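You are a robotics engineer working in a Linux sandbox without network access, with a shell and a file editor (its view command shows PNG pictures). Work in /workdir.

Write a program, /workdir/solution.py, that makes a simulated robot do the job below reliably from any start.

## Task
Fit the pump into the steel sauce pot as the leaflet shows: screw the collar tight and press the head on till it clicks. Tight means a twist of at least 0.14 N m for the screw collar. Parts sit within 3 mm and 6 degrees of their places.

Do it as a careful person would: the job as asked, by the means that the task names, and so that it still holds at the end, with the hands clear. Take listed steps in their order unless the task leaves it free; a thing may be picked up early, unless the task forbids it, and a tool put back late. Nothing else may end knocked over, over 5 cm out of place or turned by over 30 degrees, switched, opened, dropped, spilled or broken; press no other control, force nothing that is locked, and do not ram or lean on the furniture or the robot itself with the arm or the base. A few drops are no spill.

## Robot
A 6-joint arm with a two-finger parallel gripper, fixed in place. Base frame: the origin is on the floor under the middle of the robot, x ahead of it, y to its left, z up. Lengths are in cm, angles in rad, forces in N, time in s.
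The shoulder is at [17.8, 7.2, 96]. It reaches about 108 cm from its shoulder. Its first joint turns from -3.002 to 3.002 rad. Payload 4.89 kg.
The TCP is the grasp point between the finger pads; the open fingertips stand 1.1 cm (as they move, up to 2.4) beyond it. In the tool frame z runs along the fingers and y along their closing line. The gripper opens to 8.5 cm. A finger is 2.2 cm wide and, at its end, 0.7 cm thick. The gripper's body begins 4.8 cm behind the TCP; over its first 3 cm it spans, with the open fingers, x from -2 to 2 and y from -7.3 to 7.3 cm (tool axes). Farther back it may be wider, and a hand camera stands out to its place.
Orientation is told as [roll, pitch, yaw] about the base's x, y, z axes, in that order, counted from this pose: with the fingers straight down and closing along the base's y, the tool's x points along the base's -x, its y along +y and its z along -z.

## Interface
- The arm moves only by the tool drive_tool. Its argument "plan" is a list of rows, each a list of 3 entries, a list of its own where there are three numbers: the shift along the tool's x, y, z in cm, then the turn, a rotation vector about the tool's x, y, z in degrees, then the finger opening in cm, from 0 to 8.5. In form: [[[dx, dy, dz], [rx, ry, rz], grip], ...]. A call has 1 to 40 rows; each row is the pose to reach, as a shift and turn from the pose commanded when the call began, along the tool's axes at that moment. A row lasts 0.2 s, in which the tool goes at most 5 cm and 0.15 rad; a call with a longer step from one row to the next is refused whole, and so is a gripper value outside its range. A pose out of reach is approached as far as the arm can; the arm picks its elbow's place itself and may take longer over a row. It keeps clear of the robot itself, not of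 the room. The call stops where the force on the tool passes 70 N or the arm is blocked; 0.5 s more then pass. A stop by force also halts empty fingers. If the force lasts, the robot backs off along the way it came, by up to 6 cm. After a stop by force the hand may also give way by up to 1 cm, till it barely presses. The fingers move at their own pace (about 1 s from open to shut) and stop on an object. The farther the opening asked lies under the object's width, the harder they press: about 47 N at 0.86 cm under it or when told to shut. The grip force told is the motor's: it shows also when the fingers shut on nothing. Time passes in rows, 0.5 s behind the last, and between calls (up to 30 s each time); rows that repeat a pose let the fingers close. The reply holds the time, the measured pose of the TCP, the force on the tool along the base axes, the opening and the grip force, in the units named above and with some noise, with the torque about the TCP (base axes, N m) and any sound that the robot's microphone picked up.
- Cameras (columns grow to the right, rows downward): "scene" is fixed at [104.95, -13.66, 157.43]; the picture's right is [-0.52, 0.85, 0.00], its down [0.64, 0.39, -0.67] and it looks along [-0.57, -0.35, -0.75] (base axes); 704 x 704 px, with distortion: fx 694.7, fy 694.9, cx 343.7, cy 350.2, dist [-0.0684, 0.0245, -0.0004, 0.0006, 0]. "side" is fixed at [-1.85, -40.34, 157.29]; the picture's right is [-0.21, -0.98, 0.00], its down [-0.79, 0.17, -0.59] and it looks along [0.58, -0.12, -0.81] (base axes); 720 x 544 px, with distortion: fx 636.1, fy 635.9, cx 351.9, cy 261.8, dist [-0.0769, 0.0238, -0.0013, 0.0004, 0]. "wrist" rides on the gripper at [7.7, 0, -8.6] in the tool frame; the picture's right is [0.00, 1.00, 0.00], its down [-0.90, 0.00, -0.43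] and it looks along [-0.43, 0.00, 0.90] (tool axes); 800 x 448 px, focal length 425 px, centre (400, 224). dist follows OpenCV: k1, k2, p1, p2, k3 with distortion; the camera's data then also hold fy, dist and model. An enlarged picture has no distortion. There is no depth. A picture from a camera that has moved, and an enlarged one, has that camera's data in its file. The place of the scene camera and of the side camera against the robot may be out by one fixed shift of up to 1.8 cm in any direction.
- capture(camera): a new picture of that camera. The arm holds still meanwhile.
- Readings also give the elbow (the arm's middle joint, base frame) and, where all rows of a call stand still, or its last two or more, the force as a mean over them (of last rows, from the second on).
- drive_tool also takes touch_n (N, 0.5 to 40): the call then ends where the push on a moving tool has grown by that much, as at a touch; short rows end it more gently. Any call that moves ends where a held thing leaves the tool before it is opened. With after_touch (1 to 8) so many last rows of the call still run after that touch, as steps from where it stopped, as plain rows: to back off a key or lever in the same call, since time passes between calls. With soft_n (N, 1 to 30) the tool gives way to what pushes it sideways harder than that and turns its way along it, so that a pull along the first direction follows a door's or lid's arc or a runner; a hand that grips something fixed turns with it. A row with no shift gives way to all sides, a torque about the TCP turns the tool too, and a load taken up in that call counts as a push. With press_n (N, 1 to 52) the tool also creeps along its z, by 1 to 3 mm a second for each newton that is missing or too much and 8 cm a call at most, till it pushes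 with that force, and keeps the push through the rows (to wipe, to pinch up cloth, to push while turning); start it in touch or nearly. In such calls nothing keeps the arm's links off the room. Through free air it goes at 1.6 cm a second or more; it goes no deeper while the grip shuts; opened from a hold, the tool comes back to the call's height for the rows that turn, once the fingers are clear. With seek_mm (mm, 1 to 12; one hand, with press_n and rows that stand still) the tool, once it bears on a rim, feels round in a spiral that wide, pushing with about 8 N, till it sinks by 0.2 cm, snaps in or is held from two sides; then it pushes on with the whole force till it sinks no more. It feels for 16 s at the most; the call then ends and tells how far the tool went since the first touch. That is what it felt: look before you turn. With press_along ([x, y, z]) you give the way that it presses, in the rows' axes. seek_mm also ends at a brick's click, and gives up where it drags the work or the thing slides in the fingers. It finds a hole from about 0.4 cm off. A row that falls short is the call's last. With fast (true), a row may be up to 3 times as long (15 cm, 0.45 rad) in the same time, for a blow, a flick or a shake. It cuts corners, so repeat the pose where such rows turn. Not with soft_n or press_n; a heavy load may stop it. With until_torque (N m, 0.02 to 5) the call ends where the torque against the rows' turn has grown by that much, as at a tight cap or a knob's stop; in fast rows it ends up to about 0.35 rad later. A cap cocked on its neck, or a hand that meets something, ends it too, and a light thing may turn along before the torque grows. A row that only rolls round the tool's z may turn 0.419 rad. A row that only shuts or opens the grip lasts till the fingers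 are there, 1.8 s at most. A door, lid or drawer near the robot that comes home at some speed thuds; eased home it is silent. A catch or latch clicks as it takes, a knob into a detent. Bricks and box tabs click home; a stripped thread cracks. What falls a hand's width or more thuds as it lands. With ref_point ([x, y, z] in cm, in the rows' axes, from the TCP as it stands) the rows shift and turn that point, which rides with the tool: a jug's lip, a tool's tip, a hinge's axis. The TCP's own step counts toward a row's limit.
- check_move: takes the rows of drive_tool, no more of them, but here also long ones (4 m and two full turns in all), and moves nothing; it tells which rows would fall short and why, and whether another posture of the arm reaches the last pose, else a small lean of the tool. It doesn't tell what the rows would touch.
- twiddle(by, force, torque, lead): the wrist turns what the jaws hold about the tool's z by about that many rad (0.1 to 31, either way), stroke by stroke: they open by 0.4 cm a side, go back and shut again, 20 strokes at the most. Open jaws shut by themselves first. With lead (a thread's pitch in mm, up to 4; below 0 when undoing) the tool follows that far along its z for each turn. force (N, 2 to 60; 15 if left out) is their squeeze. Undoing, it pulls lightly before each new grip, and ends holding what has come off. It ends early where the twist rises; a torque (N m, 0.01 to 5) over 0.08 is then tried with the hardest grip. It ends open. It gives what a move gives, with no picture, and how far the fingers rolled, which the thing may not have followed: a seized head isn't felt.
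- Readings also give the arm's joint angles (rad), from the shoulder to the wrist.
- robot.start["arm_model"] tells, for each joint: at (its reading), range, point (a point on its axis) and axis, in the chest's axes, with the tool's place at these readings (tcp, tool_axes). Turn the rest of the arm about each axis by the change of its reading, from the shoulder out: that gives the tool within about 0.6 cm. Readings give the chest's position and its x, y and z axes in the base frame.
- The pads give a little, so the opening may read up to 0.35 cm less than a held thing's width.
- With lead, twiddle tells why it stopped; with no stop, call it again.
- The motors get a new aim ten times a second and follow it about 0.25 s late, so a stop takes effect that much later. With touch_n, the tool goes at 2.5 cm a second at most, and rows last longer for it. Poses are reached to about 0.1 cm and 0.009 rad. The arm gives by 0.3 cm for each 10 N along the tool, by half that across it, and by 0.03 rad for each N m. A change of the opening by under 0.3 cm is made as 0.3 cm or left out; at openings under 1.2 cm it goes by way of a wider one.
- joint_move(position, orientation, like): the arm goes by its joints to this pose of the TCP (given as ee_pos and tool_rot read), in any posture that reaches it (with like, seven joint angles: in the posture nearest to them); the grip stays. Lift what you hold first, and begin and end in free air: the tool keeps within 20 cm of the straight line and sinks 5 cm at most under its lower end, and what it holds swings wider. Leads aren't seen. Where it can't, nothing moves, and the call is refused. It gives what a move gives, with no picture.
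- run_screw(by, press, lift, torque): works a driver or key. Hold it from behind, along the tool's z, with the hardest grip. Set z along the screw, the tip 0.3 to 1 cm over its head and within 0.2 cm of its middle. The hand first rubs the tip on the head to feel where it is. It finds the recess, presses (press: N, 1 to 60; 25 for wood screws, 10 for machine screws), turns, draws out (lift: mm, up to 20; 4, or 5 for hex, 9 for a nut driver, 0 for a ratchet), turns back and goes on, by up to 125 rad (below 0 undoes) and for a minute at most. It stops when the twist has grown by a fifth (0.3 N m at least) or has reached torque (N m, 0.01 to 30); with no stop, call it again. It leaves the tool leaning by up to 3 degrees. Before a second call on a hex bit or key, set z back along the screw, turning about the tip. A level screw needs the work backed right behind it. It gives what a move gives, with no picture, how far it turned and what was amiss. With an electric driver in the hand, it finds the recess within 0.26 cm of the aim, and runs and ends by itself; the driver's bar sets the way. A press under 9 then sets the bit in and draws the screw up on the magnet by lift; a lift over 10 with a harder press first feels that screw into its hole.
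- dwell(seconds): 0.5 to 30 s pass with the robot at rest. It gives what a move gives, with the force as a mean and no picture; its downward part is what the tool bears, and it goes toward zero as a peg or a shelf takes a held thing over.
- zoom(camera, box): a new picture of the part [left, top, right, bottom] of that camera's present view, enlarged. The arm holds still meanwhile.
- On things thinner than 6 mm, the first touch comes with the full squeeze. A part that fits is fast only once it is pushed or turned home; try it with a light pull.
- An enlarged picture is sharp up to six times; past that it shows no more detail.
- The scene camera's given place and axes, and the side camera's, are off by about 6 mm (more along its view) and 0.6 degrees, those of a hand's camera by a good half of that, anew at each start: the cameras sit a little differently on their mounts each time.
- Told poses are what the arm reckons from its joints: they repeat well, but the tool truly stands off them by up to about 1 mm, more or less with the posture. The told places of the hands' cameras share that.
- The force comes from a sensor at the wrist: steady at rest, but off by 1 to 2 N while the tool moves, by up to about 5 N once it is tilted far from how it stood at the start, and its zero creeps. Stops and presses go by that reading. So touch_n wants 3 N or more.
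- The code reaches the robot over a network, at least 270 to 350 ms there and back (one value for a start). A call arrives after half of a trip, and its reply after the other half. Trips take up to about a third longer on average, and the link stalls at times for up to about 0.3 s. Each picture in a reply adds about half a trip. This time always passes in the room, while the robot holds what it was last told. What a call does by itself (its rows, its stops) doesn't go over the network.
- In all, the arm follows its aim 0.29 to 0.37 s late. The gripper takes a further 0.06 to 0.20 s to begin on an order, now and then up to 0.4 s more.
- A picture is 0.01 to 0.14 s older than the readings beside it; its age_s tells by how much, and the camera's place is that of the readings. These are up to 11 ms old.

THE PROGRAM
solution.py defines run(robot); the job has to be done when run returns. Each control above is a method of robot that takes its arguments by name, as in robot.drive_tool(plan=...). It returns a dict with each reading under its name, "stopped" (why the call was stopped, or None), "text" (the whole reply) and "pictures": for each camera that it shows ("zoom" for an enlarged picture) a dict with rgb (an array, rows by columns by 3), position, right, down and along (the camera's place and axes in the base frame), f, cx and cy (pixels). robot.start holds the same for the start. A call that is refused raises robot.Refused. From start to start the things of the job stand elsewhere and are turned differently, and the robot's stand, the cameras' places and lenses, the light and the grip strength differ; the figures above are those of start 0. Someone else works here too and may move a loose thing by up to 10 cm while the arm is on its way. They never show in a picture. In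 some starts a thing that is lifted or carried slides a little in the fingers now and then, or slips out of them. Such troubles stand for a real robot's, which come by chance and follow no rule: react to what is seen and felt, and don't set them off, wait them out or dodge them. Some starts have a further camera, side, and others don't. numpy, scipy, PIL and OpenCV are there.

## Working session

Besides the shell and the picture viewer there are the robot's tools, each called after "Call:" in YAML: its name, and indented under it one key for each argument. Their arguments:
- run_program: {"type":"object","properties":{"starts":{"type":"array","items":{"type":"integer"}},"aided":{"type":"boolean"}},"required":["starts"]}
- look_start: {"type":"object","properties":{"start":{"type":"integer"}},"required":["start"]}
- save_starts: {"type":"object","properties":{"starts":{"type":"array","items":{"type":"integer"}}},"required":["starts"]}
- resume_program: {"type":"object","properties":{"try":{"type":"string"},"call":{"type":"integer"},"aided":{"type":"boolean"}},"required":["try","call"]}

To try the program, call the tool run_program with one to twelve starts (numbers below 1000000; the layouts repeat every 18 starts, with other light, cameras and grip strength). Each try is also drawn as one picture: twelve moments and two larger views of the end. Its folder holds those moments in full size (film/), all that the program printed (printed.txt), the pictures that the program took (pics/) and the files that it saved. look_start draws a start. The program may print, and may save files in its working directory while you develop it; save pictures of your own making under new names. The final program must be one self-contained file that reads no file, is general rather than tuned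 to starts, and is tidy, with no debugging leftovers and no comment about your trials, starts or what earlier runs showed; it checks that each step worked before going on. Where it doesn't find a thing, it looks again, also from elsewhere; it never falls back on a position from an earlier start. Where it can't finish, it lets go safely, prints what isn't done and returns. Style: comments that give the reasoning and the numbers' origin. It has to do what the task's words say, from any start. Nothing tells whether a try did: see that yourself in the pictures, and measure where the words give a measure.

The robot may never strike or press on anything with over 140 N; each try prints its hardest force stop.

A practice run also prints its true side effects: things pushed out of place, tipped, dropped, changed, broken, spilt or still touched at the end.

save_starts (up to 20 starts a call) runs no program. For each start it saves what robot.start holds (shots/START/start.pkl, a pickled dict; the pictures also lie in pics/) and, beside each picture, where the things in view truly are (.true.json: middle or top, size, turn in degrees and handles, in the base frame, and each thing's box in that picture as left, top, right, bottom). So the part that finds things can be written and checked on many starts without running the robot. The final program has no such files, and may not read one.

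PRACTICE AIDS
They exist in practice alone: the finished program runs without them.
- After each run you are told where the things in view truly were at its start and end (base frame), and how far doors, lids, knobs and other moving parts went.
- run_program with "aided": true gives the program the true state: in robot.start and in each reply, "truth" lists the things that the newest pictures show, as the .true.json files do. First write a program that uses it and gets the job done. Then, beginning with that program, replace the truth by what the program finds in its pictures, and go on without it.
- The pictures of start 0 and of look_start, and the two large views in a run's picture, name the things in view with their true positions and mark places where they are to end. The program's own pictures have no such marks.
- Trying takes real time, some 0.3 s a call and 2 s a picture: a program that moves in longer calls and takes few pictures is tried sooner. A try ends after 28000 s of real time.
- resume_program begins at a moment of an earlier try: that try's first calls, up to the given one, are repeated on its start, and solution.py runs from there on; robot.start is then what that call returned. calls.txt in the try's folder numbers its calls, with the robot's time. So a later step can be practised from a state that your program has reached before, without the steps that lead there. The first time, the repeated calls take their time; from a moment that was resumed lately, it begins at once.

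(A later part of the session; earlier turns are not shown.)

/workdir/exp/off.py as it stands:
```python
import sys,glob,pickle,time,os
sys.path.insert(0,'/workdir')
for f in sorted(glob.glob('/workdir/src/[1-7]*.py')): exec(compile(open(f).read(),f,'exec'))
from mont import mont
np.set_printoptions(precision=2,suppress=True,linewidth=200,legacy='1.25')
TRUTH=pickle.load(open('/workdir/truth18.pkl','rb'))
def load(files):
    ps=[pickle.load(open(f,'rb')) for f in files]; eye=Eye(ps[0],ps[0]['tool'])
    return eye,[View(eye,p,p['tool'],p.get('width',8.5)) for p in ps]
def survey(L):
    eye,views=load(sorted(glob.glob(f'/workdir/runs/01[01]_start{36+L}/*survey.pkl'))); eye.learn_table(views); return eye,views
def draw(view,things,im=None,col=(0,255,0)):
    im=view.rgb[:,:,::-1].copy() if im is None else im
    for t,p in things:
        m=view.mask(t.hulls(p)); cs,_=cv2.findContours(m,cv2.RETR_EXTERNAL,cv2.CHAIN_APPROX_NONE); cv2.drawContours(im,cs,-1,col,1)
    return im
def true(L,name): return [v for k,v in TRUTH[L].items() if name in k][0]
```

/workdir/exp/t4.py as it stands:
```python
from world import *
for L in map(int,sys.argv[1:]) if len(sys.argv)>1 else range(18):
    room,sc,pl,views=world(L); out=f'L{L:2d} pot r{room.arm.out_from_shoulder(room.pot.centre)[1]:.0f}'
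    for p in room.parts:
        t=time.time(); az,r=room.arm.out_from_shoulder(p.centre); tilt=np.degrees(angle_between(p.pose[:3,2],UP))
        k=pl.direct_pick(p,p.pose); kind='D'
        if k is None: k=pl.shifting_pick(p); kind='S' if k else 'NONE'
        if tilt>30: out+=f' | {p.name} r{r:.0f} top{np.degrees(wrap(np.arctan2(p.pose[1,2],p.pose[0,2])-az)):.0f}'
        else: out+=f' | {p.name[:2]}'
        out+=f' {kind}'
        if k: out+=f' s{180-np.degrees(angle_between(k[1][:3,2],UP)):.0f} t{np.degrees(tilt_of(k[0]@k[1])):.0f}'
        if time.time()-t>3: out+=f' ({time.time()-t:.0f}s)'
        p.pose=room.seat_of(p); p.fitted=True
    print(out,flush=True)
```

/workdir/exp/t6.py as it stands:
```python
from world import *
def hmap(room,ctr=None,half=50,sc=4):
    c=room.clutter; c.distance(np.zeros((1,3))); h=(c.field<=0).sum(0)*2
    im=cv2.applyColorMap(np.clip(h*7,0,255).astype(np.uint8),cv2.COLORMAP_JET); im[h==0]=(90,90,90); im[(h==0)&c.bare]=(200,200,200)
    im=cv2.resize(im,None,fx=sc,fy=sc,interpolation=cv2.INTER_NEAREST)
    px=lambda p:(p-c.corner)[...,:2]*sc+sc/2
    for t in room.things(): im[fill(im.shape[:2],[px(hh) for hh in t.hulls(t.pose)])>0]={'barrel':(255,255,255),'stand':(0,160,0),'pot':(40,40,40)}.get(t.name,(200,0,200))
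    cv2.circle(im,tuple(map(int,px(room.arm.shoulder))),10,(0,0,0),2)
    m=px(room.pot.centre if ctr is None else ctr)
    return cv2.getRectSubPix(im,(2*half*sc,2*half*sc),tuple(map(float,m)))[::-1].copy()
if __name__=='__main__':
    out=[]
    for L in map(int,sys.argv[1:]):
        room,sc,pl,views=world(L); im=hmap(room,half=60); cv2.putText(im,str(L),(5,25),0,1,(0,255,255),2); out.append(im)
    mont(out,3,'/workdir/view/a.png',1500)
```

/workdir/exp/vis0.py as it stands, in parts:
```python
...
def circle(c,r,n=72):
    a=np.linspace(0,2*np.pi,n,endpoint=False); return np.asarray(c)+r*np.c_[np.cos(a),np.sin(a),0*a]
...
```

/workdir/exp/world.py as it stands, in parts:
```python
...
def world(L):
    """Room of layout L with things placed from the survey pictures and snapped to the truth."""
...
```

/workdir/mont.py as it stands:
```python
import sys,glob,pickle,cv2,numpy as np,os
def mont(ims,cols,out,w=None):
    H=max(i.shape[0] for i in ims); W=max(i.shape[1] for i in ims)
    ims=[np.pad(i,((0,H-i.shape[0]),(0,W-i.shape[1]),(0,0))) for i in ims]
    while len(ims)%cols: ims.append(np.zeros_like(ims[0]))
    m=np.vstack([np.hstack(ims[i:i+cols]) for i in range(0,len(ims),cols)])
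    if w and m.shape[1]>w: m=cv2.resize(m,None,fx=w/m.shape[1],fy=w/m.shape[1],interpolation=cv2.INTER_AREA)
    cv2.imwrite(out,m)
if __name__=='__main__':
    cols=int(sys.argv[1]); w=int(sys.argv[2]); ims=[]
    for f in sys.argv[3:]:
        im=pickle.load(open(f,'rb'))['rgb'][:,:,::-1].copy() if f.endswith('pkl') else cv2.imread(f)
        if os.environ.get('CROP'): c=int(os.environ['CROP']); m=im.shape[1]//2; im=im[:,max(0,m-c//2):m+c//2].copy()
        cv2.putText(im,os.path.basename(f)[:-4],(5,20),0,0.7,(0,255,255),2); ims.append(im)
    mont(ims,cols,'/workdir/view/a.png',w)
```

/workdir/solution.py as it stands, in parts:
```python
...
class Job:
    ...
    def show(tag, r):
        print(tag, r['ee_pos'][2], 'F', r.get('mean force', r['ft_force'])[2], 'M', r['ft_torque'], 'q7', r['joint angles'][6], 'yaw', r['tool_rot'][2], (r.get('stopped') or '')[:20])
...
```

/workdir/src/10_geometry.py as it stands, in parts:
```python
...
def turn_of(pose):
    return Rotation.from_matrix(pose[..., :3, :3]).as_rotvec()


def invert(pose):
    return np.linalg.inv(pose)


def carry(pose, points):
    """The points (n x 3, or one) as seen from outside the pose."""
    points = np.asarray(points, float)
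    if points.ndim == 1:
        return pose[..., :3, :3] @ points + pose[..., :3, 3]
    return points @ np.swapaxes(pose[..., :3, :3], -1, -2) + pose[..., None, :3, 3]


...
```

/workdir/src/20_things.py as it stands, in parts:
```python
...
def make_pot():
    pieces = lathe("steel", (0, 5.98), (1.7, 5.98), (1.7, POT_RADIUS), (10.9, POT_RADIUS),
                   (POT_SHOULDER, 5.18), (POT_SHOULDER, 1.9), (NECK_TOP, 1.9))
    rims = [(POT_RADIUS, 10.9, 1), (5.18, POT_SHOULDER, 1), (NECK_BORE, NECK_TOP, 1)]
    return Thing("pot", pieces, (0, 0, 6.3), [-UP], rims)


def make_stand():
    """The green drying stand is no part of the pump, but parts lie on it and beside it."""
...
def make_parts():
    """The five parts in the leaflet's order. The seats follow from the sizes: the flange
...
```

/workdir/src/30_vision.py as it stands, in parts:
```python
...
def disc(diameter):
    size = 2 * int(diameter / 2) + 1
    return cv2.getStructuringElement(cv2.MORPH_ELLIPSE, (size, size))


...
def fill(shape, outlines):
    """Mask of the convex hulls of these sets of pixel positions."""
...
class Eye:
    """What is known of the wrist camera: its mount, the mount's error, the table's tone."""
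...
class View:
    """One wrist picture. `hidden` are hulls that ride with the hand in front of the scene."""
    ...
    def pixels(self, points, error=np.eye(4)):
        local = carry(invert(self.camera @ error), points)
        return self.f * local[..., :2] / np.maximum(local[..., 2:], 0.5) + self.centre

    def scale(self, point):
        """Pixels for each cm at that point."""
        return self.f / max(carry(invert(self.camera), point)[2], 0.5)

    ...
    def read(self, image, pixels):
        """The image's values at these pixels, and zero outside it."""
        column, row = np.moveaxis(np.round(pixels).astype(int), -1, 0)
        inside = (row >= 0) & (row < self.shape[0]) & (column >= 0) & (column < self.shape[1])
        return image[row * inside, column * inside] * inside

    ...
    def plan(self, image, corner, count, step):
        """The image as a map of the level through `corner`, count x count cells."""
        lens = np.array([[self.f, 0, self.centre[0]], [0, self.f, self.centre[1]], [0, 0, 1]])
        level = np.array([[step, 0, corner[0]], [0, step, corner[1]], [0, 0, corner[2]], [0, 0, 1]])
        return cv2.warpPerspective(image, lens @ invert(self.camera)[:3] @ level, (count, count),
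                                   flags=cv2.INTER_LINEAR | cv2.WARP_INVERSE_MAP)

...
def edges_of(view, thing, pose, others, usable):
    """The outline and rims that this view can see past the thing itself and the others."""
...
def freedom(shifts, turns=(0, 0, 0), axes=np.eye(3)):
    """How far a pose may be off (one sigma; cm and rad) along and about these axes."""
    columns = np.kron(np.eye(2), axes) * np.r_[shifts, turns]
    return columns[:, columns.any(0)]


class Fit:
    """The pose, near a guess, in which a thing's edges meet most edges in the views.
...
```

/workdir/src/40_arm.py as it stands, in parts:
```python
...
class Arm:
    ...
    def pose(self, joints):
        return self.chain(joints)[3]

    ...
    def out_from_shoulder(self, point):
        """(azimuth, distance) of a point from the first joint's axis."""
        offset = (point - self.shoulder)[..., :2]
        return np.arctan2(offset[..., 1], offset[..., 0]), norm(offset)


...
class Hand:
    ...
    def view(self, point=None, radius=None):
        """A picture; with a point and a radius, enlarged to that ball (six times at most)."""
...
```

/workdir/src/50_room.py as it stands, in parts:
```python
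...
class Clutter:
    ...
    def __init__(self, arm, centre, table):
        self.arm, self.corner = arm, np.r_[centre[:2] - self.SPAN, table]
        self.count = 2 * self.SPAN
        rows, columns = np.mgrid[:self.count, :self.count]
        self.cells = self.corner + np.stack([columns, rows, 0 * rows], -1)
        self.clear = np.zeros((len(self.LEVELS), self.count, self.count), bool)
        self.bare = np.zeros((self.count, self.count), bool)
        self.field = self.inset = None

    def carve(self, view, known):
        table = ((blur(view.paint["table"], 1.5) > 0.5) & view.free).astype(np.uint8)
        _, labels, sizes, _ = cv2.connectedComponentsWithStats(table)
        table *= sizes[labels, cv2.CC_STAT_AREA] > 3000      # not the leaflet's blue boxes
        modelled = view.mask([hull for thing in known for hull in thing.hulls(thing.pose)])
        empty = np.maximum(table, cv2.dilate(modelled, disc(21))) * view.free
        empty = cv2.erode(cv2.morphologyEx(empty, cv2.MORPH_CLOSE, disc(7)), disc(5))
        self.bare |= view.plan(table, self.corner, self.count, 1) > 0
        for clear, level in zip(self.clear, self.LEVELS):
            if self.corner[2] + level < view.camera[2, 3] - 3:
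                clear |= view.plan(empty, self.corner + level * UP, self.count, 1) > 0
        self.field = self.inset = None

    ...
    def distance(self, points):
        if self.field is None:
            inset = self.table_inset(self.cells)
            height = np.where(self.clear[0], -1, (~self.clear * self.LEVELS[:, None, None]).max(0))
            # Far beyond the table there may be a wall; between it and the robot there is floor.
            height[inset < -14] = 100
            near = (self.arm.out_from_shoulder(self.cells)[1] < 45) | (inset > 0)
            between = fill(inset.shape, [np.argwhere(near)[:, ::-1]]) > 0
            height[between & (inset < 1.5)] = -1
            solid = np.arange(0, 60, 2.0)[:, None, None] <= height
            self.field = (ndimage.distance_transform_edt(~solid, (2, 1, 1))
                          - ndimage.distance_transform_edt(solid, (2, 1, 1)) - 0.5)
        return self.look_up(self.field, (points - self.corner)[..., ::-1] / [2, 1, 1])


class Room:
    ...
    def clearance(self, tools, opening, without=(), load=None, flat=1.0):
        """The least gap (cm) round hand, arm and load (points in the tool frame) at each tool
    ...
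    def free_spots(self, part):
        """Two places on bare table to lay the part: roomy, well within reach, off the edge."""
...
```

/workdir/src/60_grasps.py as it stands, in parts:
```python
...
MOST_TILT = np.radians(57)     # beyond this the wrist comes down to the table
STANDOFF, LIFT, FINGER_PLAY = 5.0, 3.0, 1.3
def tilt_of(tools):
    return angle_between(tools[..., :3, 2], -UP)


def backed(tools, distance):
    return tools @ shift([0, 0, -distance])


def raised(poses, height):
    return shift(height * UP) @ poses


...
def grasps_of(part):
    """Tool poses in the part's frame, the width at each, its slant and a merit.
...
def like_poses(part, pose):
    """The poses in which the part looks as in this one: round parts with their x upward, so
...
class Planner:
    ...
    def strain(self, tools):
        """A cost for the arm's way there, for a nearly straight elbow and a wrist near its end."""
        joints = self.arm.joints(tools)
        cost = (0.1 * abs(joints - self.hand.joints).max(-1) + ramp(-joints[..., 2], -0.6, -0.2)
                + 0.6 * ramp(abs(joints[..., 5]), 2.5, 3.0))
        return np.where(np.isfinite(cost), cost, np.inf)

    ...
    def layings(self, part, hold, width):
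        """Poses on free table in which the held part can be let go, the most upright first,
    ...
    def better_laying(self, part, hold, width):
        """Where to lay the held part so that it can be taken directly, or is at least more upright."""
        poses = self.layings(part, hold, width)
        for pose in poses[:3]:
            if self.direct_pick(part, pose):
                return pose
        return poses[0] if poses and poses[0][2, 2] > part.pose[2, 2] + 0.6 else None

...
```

View /workdir/view/a.png

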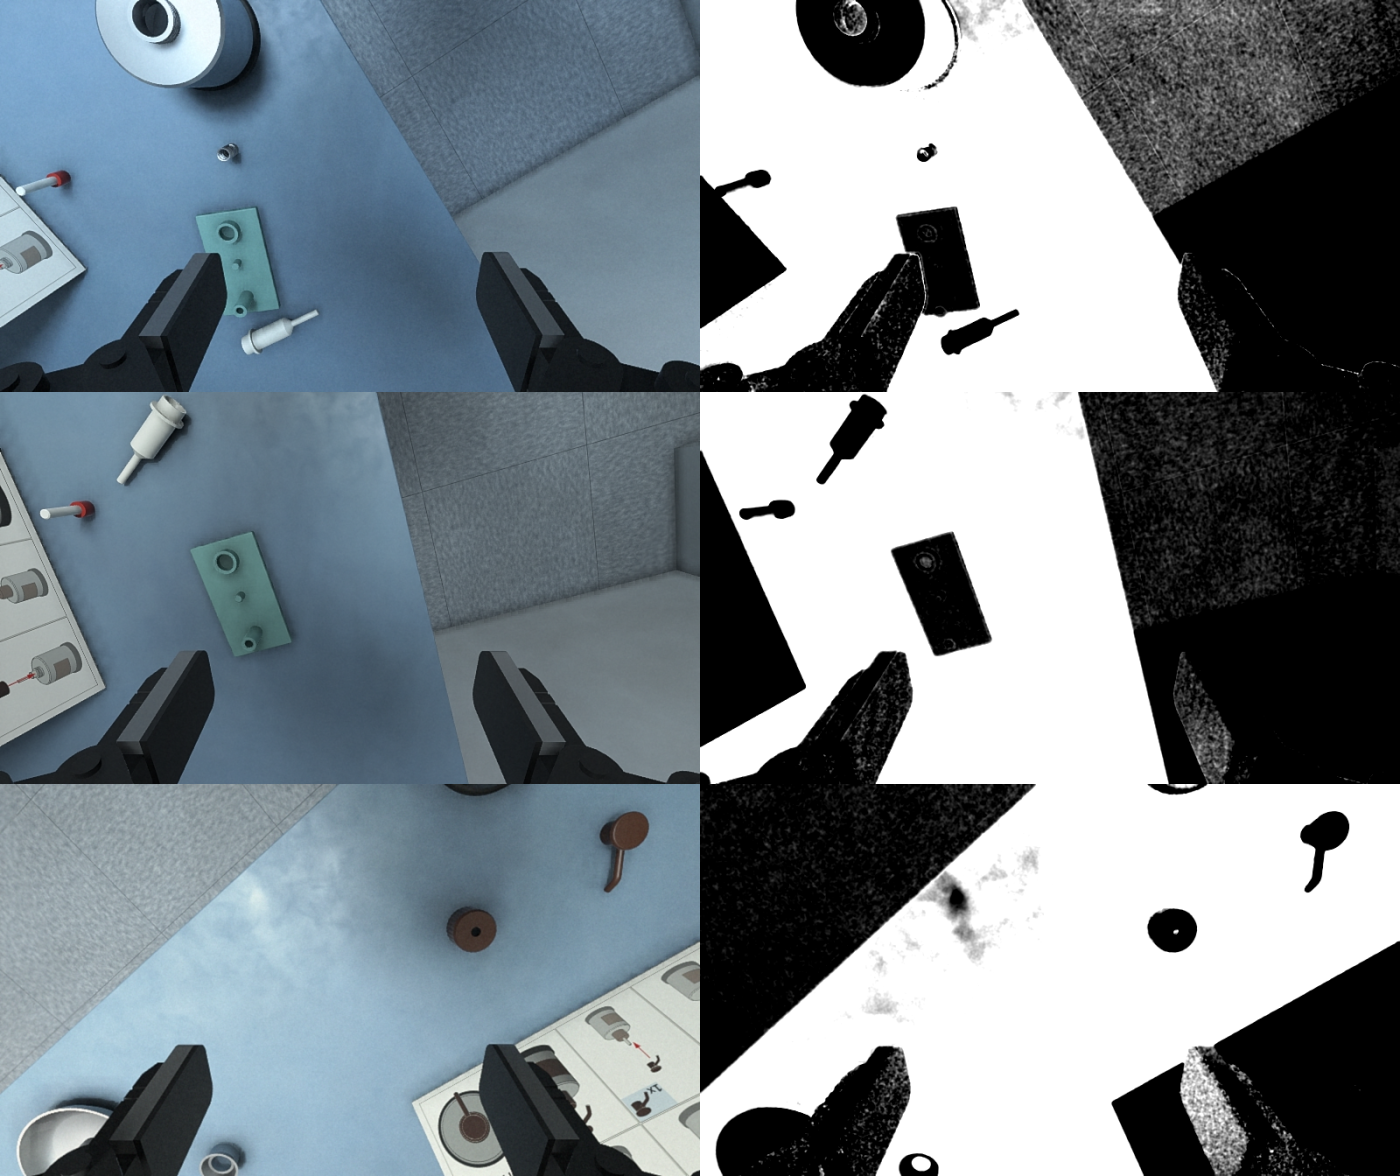

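```bash
cd /workdir && python3 - <<'EOF'
import re
p='src/50_room.py'; s=open(p).read()
s=s.replace("""        self.bare = np.zeros((self.count, self.count), bool)
        self.field = self.inset = None

    def carve""","""        self.bare, self.seen = np.zeros((2, self.count, self.count), bool)
        self.field = self.inset = None

    def carve""")
s=s.replace("""        self.bare |= view.plan(table, self.corner, self.count, 1) > 0
""","""        self.bare |= view.plan(table, self.corner, self.count, 1) > 0
        well_inside = cv2.erode(view.free.astype(np.uint8), disc(25), borderValue=0)
        self.seen |= view.plan(well_inside, self.corner, self.count, 1) > 0
""")
s=s.replace("""            # Far beyond the table there may be a wall; between it and the robot there is floor.
""","""            # Gaps between the pictures are taken to be like what lies next to them.
            nearest = ndimage.distance_transform_edt(~self.seen, return_indices=True)[1]
            height = np.where(inset > 0, np.minimum(height, height[tuple(nearest)]), height)
            # Far beyond the table there may be a wall; between it and the robot there is floor.
""")
s=s.replace("height[between & (inset < 1.5)] = -1","height[between & (inset < 2.5)] = -1")
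open(p,'w').write(s)
EOF
cd exp && python3 t6.py 13 12 15 9 0 7 && time python3 t4.py
```

```text
L 0 pot r65 | barrel r102 top-58 NONE | sp D s0 t0 | pl D s12 t12 | co D s25 t25 | he D s0 t0
L 1 pot r62 | barrel r91 top65 S s90 t16 | sp D s0 t0 | pl D s0 t0 | co D s0 t0 | he D s0 t0
L 2 pot r60 | barrel r87 top-31 S s90 t6 | sp D s12 t12 | pl D s12 t12 | co D s0 t0 | he D s0 t0
L 3 pot r74 | barrel r87 top69 D s54 t33 | sp D s25 t25 | pl D s12 t12 | co D s0 t0 | he D s0 t0
L 4 pot r62 | barrel r87 top165 D s54 t33 | spring r62 top127 D s36 t54 | pl D s0 t0 | co D s0 t0 | he D s0 t0
L 5 pot r64 | barrel r79 top-2 S s90 t6 | sp D s12 t12 | pl D s12 t12 | co D s12 t12 | he D s0 t0
L 6 pot r73 | barrel r68 top-108 D s54 t33 | sp D s0 t0 | pl D s0 t0 | co D s0 t0 | he D s0 t0
L 7 pot r54 | barrel r64 top70 D s54 t30 | sp D s0 t0 | pl D s0 t0 | co D s0 t0 | he D s0 t0
L 8 pot r63 | barrel r69 top-20 D s54 t30 | sp D s0 t0 | pl D s0 t0 | co D s0 t0 | he D s0 t0
L 9 pot r57 | barrel r52 top-92 NONE | spring r68 top72 D s36 t54 | plunger r71 top-15 S s70 t25 | co D s0 t0 | he D s0 t0
L10 pot r70 | barrel r94 top58 S s110 t20 | sp D s0 t0 | pl D s0 t0 | co D s0 t0 | he D s12 t12
L11 pot r64 | barrel r89 top-83 S s90 t16 | sp D s0 t0 | pl D s12 t12 | co D s0 t0 | he D s0 t0
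L12 pot r50 | barrel r68 top154 S s70 t14 | sp D s0 t0 | pl D s12 t12 | co D s0 t0 | he D s0 t0
L13 pot r79 | barrel r64 top-156 D s54 t30 | sp D s0 t0 | pl D s0 t0 | co D s0 t0 | he D s0 t0
L14 pot r67 | barrel r87 top-17 S s90 t2 | sp D s0 t0 | pl D s0 t0 | co D s0 t0 | he D s0 t0
L15 pot r50 | barrel r71 top168 S s90 t30 | sp D s0 t0 | pl D s0 t0 | co D s0 t0 | he D s0 t0
L16 pot r63 | barrel r91 top-61 S s90 t16 | sp D s0 t0 | pl D s0 t0 | co D s0 t0 | he D s12 t12
L17 pot r69 | barrel r69 top50 D s54 t30 | sp D s0 t0 | pl D s0 t0 | co D s0 t0 | he D s25 t25
real	1m20.161s
user	1m16.400s
sys	0m0.784s
```

View /workdir/view/a.png

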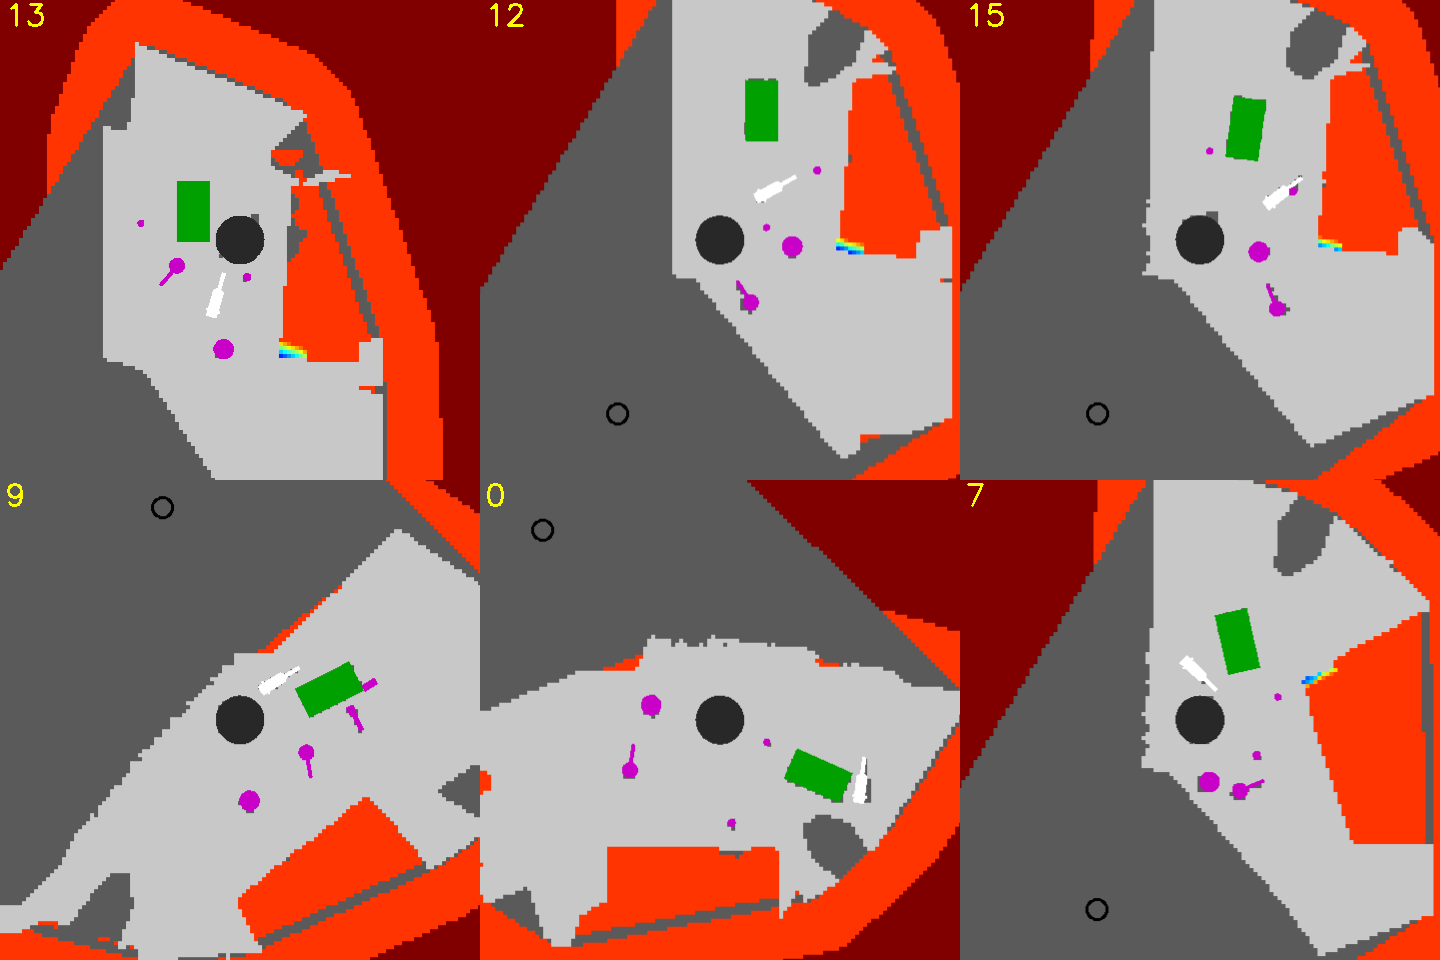

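```bash
cd /workdir && python3 - <<'EOF'
p='src/50_room.py'; s=open(p).read()
a=s.index("            # Far beyond the table there may be a wall;"); b=s.index("            solid = np.arange(0, 60")
s=s[:a]+"""            # Far beyond the table there may be a wall; between it and the robot there is floor.
            height[inset < -14] = 100
            azimuth, reach = self.arm.out_from_shoulder(self.cells)
            sector, edge = (np.degrees(azimuth) // 2).astype(int), np.full(180, np.inf)
            np.minimum.at(edge, sector[self.bare], reach[self.bare])
            between = fill(inset.shape, [np.argwhere((reach < 45) | (inset > 0))[:, ::-1]]) > 0
            height[between & ((inset < 2.5) | (reach < edge[sector] + 4))] = -1
"""+s[b:]
open(p,'w').write(s)
EOF
cd exp && cat > t5.py <<'EOF'
from world import *
for L in map(int,sys.argv[1:]):
    room,sc,pl,views=world(L); p=room.parts[0]
    G,W,S,M=grasps_of(p); pose=like_poses(p,p.pose)[0]; T=pose@G
    ok=(tilt_of(T)<=MOST_TILT)
    ik=ok&np.isfinite(pl.strain(T)); print('L',L,'cands',ok.sum(),'ik',ik.sum(), 'slants',sorted(set(np.degrees(S[ik]).round())))
    g=np.array([room.clearance(m,2.55+pp,[p],flat=2.5) for m,pp in ((T[ik],FINGER_PLAY),(T[ik],0),(raised(T[ik],LIFT),0),(backed(T[ik],2),FINGER_PLAY),(backed(T[ik],STANDOFF),FINGER_PLAY))]).T
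    for j in np.argsort(-g.min(1))[:8]:
        k=np.flatnonzero(ik)[j]
        print(' slant',round(np.degrees(S[k])),'tcp',G[k][:3,3],'cam up',T[k][2,0].round(2),'tilt',round(np.degrees(tilt_of(T[k]))),g[j],'merit',M[k].round(2),'lay',len(pl.layings(p,invert(G[k]),W[k])), pl.better_laying(p,invert(G[k]),W[k]) is not None)
    print(room.free_spots(p))
EOF
python3 t5.py 0 9 12 15
```

```text
L 0 cands 570 ik 70 slants [90.0, 110.0, 126.0, 135.0]
 slant 110 tcp [2.17 0.58 6.38] cam up 0.42 tilt 30 [-0.    0.54  2.85  1.22  3.7 ] merit -2.49 lay 20 True
 slant 110 tcp [2.17 0.58 6.38] cam up -0.42 tilt 30 [-0.    0.54  2.85  1.22  3.7 ] merit -1.08 lay 17 True
 slant 110 tcp [1.69 0.45 6.38] cam up 0.42 tilt 30 [-0.    0.15  2.51  0.74  3.33] merit -1.37 lay 20 True
 slant 110 tcp [1.69 0.45 6.38] cam up -0.42 tilt 30 [-0.    0.15  2.51  0.74  3.33] merit 0.04 lay 17 True
 slant 110 tcp [1.88 0.5  6.38] cam up 0.42 tilt 30 [-0.02  0.51  2.64  0.93  3.48] merit -1.58 lay 20 True
 slant 110 tcp [1.88 0.5  6.38] cam up -0.42 tilt 30 [-0.02  0.51  2.64  0.93  3.48] merit -0.17 lay 17 True
 slant 110 tcp [1.95 1.13 6.38] cam up 0.39 tilt 39 [-0.61 -0.47  2.19  0.44  2.36] merit -2.49 lay 20 True
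 slant 110 tcp [1.95 1.13 6.38] cam up -0.39 tilt 39 [-0.61 -0.47  2.19  0.44  2.36] merit -1.08 lay 17 True
(array([ 42.72, -64.66,  74.  ]), array([ 14.72, -52.66,  74.  ]))
L 9 cands 570 ik 570 slants [36.0, 45.0, 54.0, 70.0, 90.0, 110.0, 126.0, 135.0]
 slant 110 tcp [2.25 0.   6.38] cam up 0.43 tilt 26 [2.72 2.57 4.   3.   4.  ] merit -2.49 lay 23 True
 slant 110 tcp [2.25 0.   6.38] cam up -0.43 tilt 26 [2.72 2.57 4.   3.   4.  ] merit -1.08 lay 21 True
 slant 90 tcp [2.09 0.   7.2 ] cam up -0.1 tilt 6 [2.19 2.19 4.   3.57 4.  ] merit 0.26 lay 23 True
 slant 90 tcp [1.89 0.   7.2 ] cam up -0.1 tilt 6 [2.07 2.07 4.   3.46 4.  ] merit 0.26 lay 23 True
 slant 126 tcp [2.09 0.   6.6 ] cam up 0.66 tilt 42 [2.06 2.01 4.   3.05 4.  ] merit -2.46 lay 30 True
 slant 126 tcp [2.09 0.   6.6 ] cam up -0.66 tilt 42 [2.06 2.01 4.   3.05 4.  ] merit -1.25 lay 33 True
 slant 126 tcp [1.94 0.   6.6 ] cam up -0.66 tilt 42 [1.92 1.87 4.   2.94 3.98] merit -0.93 lay 34 True
 slant 126 tcp [1.94 0.   6.6 ] cam up 0.66 tilt 42 [1.92 1.87 4.   2.94 3.98] merit -2.14 lay 30 True
(array([ 60.44, -27.97,  74.  ]), array([ 12.44, -69.97,  74.  ]))
L 12 cands 570 ik 500 slants [36.0, 45.0, 54.0, 70.0, 90.0, 110.0, 126.0, 135.0]
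 slant 90 tcp [2.09 0.   7.2 ] cam up 0.1 tilt 6 [2.86 2.75 4.   4.   4.  ] merit -1.24 lay 24 True
 slant 90 tcp [2.09 0.   7.2 ] cam up -0.1 tilt 6 [3.05 2.75 4.   4.   4.  ] merit 0.26 lay 24 True
 slant 70 tcp [2.25 0.   8.02] cam up 0.25 tilt 14 [2.67 3.03 4.   3.05 4.  ] merit -0.66 lay 24 True
 slant 70 tcp [1.95 0.   8.02] cam up 0.25 tilt 14 [2.55 2.33 3.82 2.91 4.  ] merit 0.25 lay 24 True
 slant 90 tcp [1.89 0.   7.2 ] cam up -0.1 tilt 6 [2.56 2.25 4.   4.   4.  ] merit 0.26 lay 24 True
 slant 90 tcp [1.89 0.   7.2 ] cam up 0.1 tilt 6 [2.56 2.25 4.   4.   4.  ] merit -1.24 lay 24 True
 slant 90 tcp [ 2.02  0.54 10.55] cam up -0.1 tilt 16 [2.21 2.33 4.   4.   4.  ] merit 0.36 lay 24 True
 slant 90 tcp [ 2.02  0.54 10.55] cam up 0.1 tilt 16 [2.06 2.06 4.   3.93 4.  ] merit -1.14 lay 24 True
(array([55.17, 27.31, 74.  ]), array([65.17, 26.31, 74.  ]))
L 15 cands 570 ik 406 slants [36.0, 45.0, 54.0, 70.0, 90.0, 110.0, 126.0, 135.0]
 slant 90 tcp [ 2.09  0.   10.55] cam up 0.1 tilt 6 [3.47 3.47 4.   3.7  4.  ] merit -1.14 lay 21 True
 slant 90 tcp [ 1.89  0.   10.55] cam up 0.1 tilt 6 [3.37 3.06 4.   3.69 4.  ] merit -1.14 lay 21 True
 slant 90 tcp [ 1.59  0.   10.55] cam up 0.1 tilt 6 [2.63 2.32 3.99 3.7  4.  ] merit -1.14 lay 21 True
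 slant 90 tcp [ 2.02  0.54 10.55] cam up 0.1 tilt 16 [2.21 2.33 4.   3.78 4.  ] merit -1.14 lay 21 True
 slant 90 tcp [ 1.83  0.49 10.55] cam up 0.1 tilt 16 [1.73 1.85 4.   3.75 4.  ] merit -1.14 lay 21 True
 slant 70 tcp [1.75 0.   8.02] cam up -0.25 tilt 14 [1.64 1.55 1.95 2.45 3.27] merit -0.95 lay 18 True
 slant 70 tcp [ 2.17 -0.58  8.02] cam up -0.24 tilt 20 [1.66 1.53 1.93 2.69 3.61] merit -2.07 lay 18 True
 slant 70 tcp [1.95 0.   8.02] cam up -0.25 tilt 14 [1.62 1.53 1.93 2.47 3.25] merit -1.16 lay 18 True
(array([65.67, 27.18, 74.  ]), array([74.67, 27.18, 74.  ]))
```

```bash
cd /workdir/exp && cat >> off.py <<'EOF'

def runviews(run,ids=None):
    st=pickle.load(open(f'/workdir/runs/{run}/state.pkl','rb')); V={}; eye=None
    for f in sorted(glob.glob(f'/workdir/runs/{run}/v*.pkl')):
        n=int(f[-7:-4])
        if eye is not None and ids is not None and n not in ids: continue
        p=pickle.load(open(f,'rb')); p['rgb']=cv2.imdecode(p['rgb'],1)
        if eye is None: eye=Eye(p,p['tool']); eye.error=st['error']; eye.table_tone=st['tone']
        V[n]=View(eye,p,p['tool'],p['width'],p['hidden']); V[n].n=n; V[n].truth=p['truth']
    return eye,V,st
THINGS={t.name:t for t in (make_pot(),make_stand(),*make_parts())}
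def others_of(rec):
    import copy; out=[]
    for n,p in rec['others']: t=copy.copy(THINGS[n]); t.pose=p; out.append(t)
    return out
def overlay(v,thing,pose,others=(),size=400,held=False):
    c=carry(pose,thing.middle); s=size/(2.6*thing.size*v.scale(c)); m=v.pixels(c)
    M=np.array([[s,0,size/2-s*m[0]],[0,s,size/2-s*m[1]]]); im=cv2.warpAffine(v.rgb[:,:,::-1].copy(),M,(size,size),flags=cv2.INTER_CUBIC)
    pts,_=edges_of(v,thing,pose,others,v.past_fingers if held else v.free)
    for q in v.pixels(pts)*s+M[:,2]: cv2.circle(im,(int(round(q[0])),int(round(q[1]))),1,(0,255,0),-1)
    cv2.putText(im,f'{getattr(v,"n","")} {thing.name}',(3,14),0,.5,(0,255,255),1); return im
EOF
cat > t8.py <<'EOF'
from off import *
eye,V,st=runviews('013_start8',range(48)); pot=THINGS['pot']
recs=[r for r in st['fits'] if r['name']=='pot' and max(r['views'])<43]; ids=[i for r in recs for i in r['views']]; print(ids)
P=recs[0]['pose']; eye.error=np.eye(4)
def resid():
    return np.array([(Fit(pot,P,[V[i]],freedom((.3,.3,0)),others_of([r for r in recs if i in r['views']][0])).pose-P)[:2,3] for i in ids])
for sub in (ids[:4],ids):
    eye.error=np.eye(4); f=Fit(pot,P,[V[i] for i in sub],freedom((.5,.5,.8)),reach=1.5,lens=freedom([.35]*3,[.007]*3)); eye.error=f.error; P=f.pose
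    print(f.quality,P[:3,3],f.error[:3,3],np.degrees(turn_of(f.error))); r=resid(); print(r.T, r.std(0))
eye.error=st['error']; out=[]
for r in st['fits']:
    if (r['name'],r['views']) in (('spring',[26,27]),('collar',[39,40])) and r['free'].shape[1]==3:
        out+=[overlay(V[i],THINGS[r['name']],r['pose']) for i in r['views']]
    if r['name']=='spring' and r['views'] in ([28],[30]) or r['name']=='collar' and r['views'] in([41],[43]): out+=[overlay(V[r['views'][0]],THINGS[r['name']],r['pose'],held=r['held'])]
mont(out,4,'/workdir/view/a.png',1600)
EOF
python3 t8.py
```

```text
[6, 7, 8, 9, 22, 24, 25, 29, 35, 37, 38, 42]
0.818116199903351 [51.4  43.07 73.99] [ 0.24 -0.07  0.07] [ 0.02 -0.13  0.54]
[[-0.01  0.01 -0.    0.   -0.09 -0.02  0.02  0.07  0.05 -0.01 -0.08  0.05]
 [ 0.   -0.01  0.   -0.01  0.05 -0.   -0.03 -0.05 -0.08  0.04  0.02 -0.05]] [0.04 0.04]
0.7722062957085788 [51.39 43.05 74.03] [ 0.28 -0.05 -0.01] [-0.02 -0.1   0.08]
[[-0.01  0.01  0.    0.01 -0.01 -0.    0.01  0.01 -0.01  0.01 -0.01 -0.01]
 [ 0.01 -0.02  0.04  0.01  0.   -0.01  0.01 -0.02 -0.03  0.02 -0.   -0.01]] [0.01 0.02]
```

View /workdir/view/a.png

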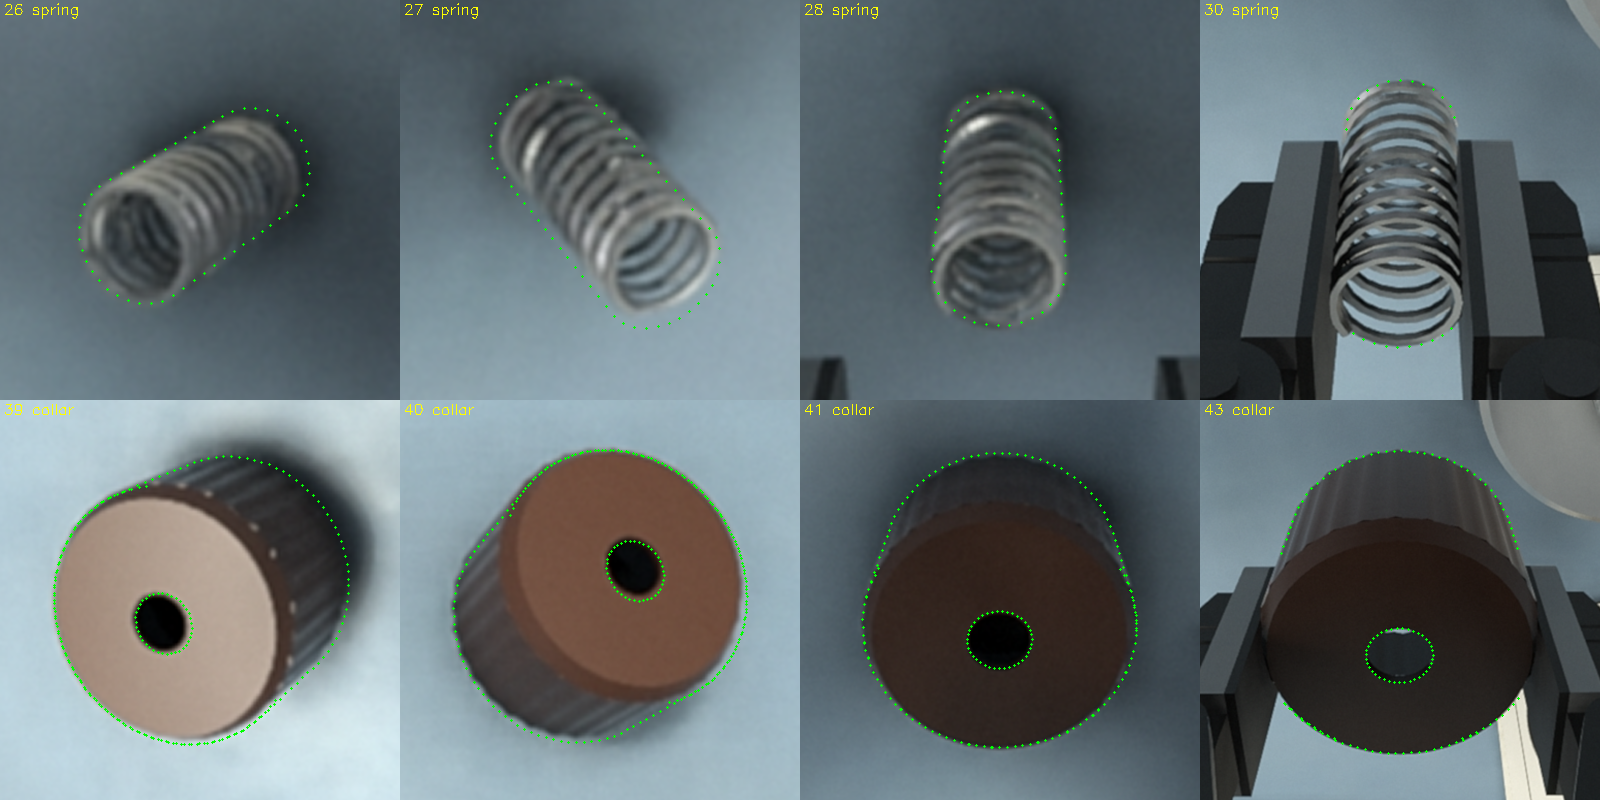

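```bash
cd /workdir/exp && cat > show.py <<'EOF'
from off import *
# show.py run cols width ids...
run=sys.argv[1]; ids=list(map(int,sys.argv[4:])); out=[]
for n in ids:
    p=pickle.load(open(f'/workdir/runs/{run}/v{n:03d}.pkl','rb')); im=cv2.imdecode(p['rgb'],1)[:,:,::-1].copy(); cv2.putText(im,str(n),(5,25),0,.9,(0,255,255),2); out.append(im)
mont(out,int(sys.argv[2]),'/workdir/view/a.png',int(sys.argv[3]))
EOF
python3 show.py 013_start8 3 1650 31 29 23 36 37 44
```

```text
(no output)
```

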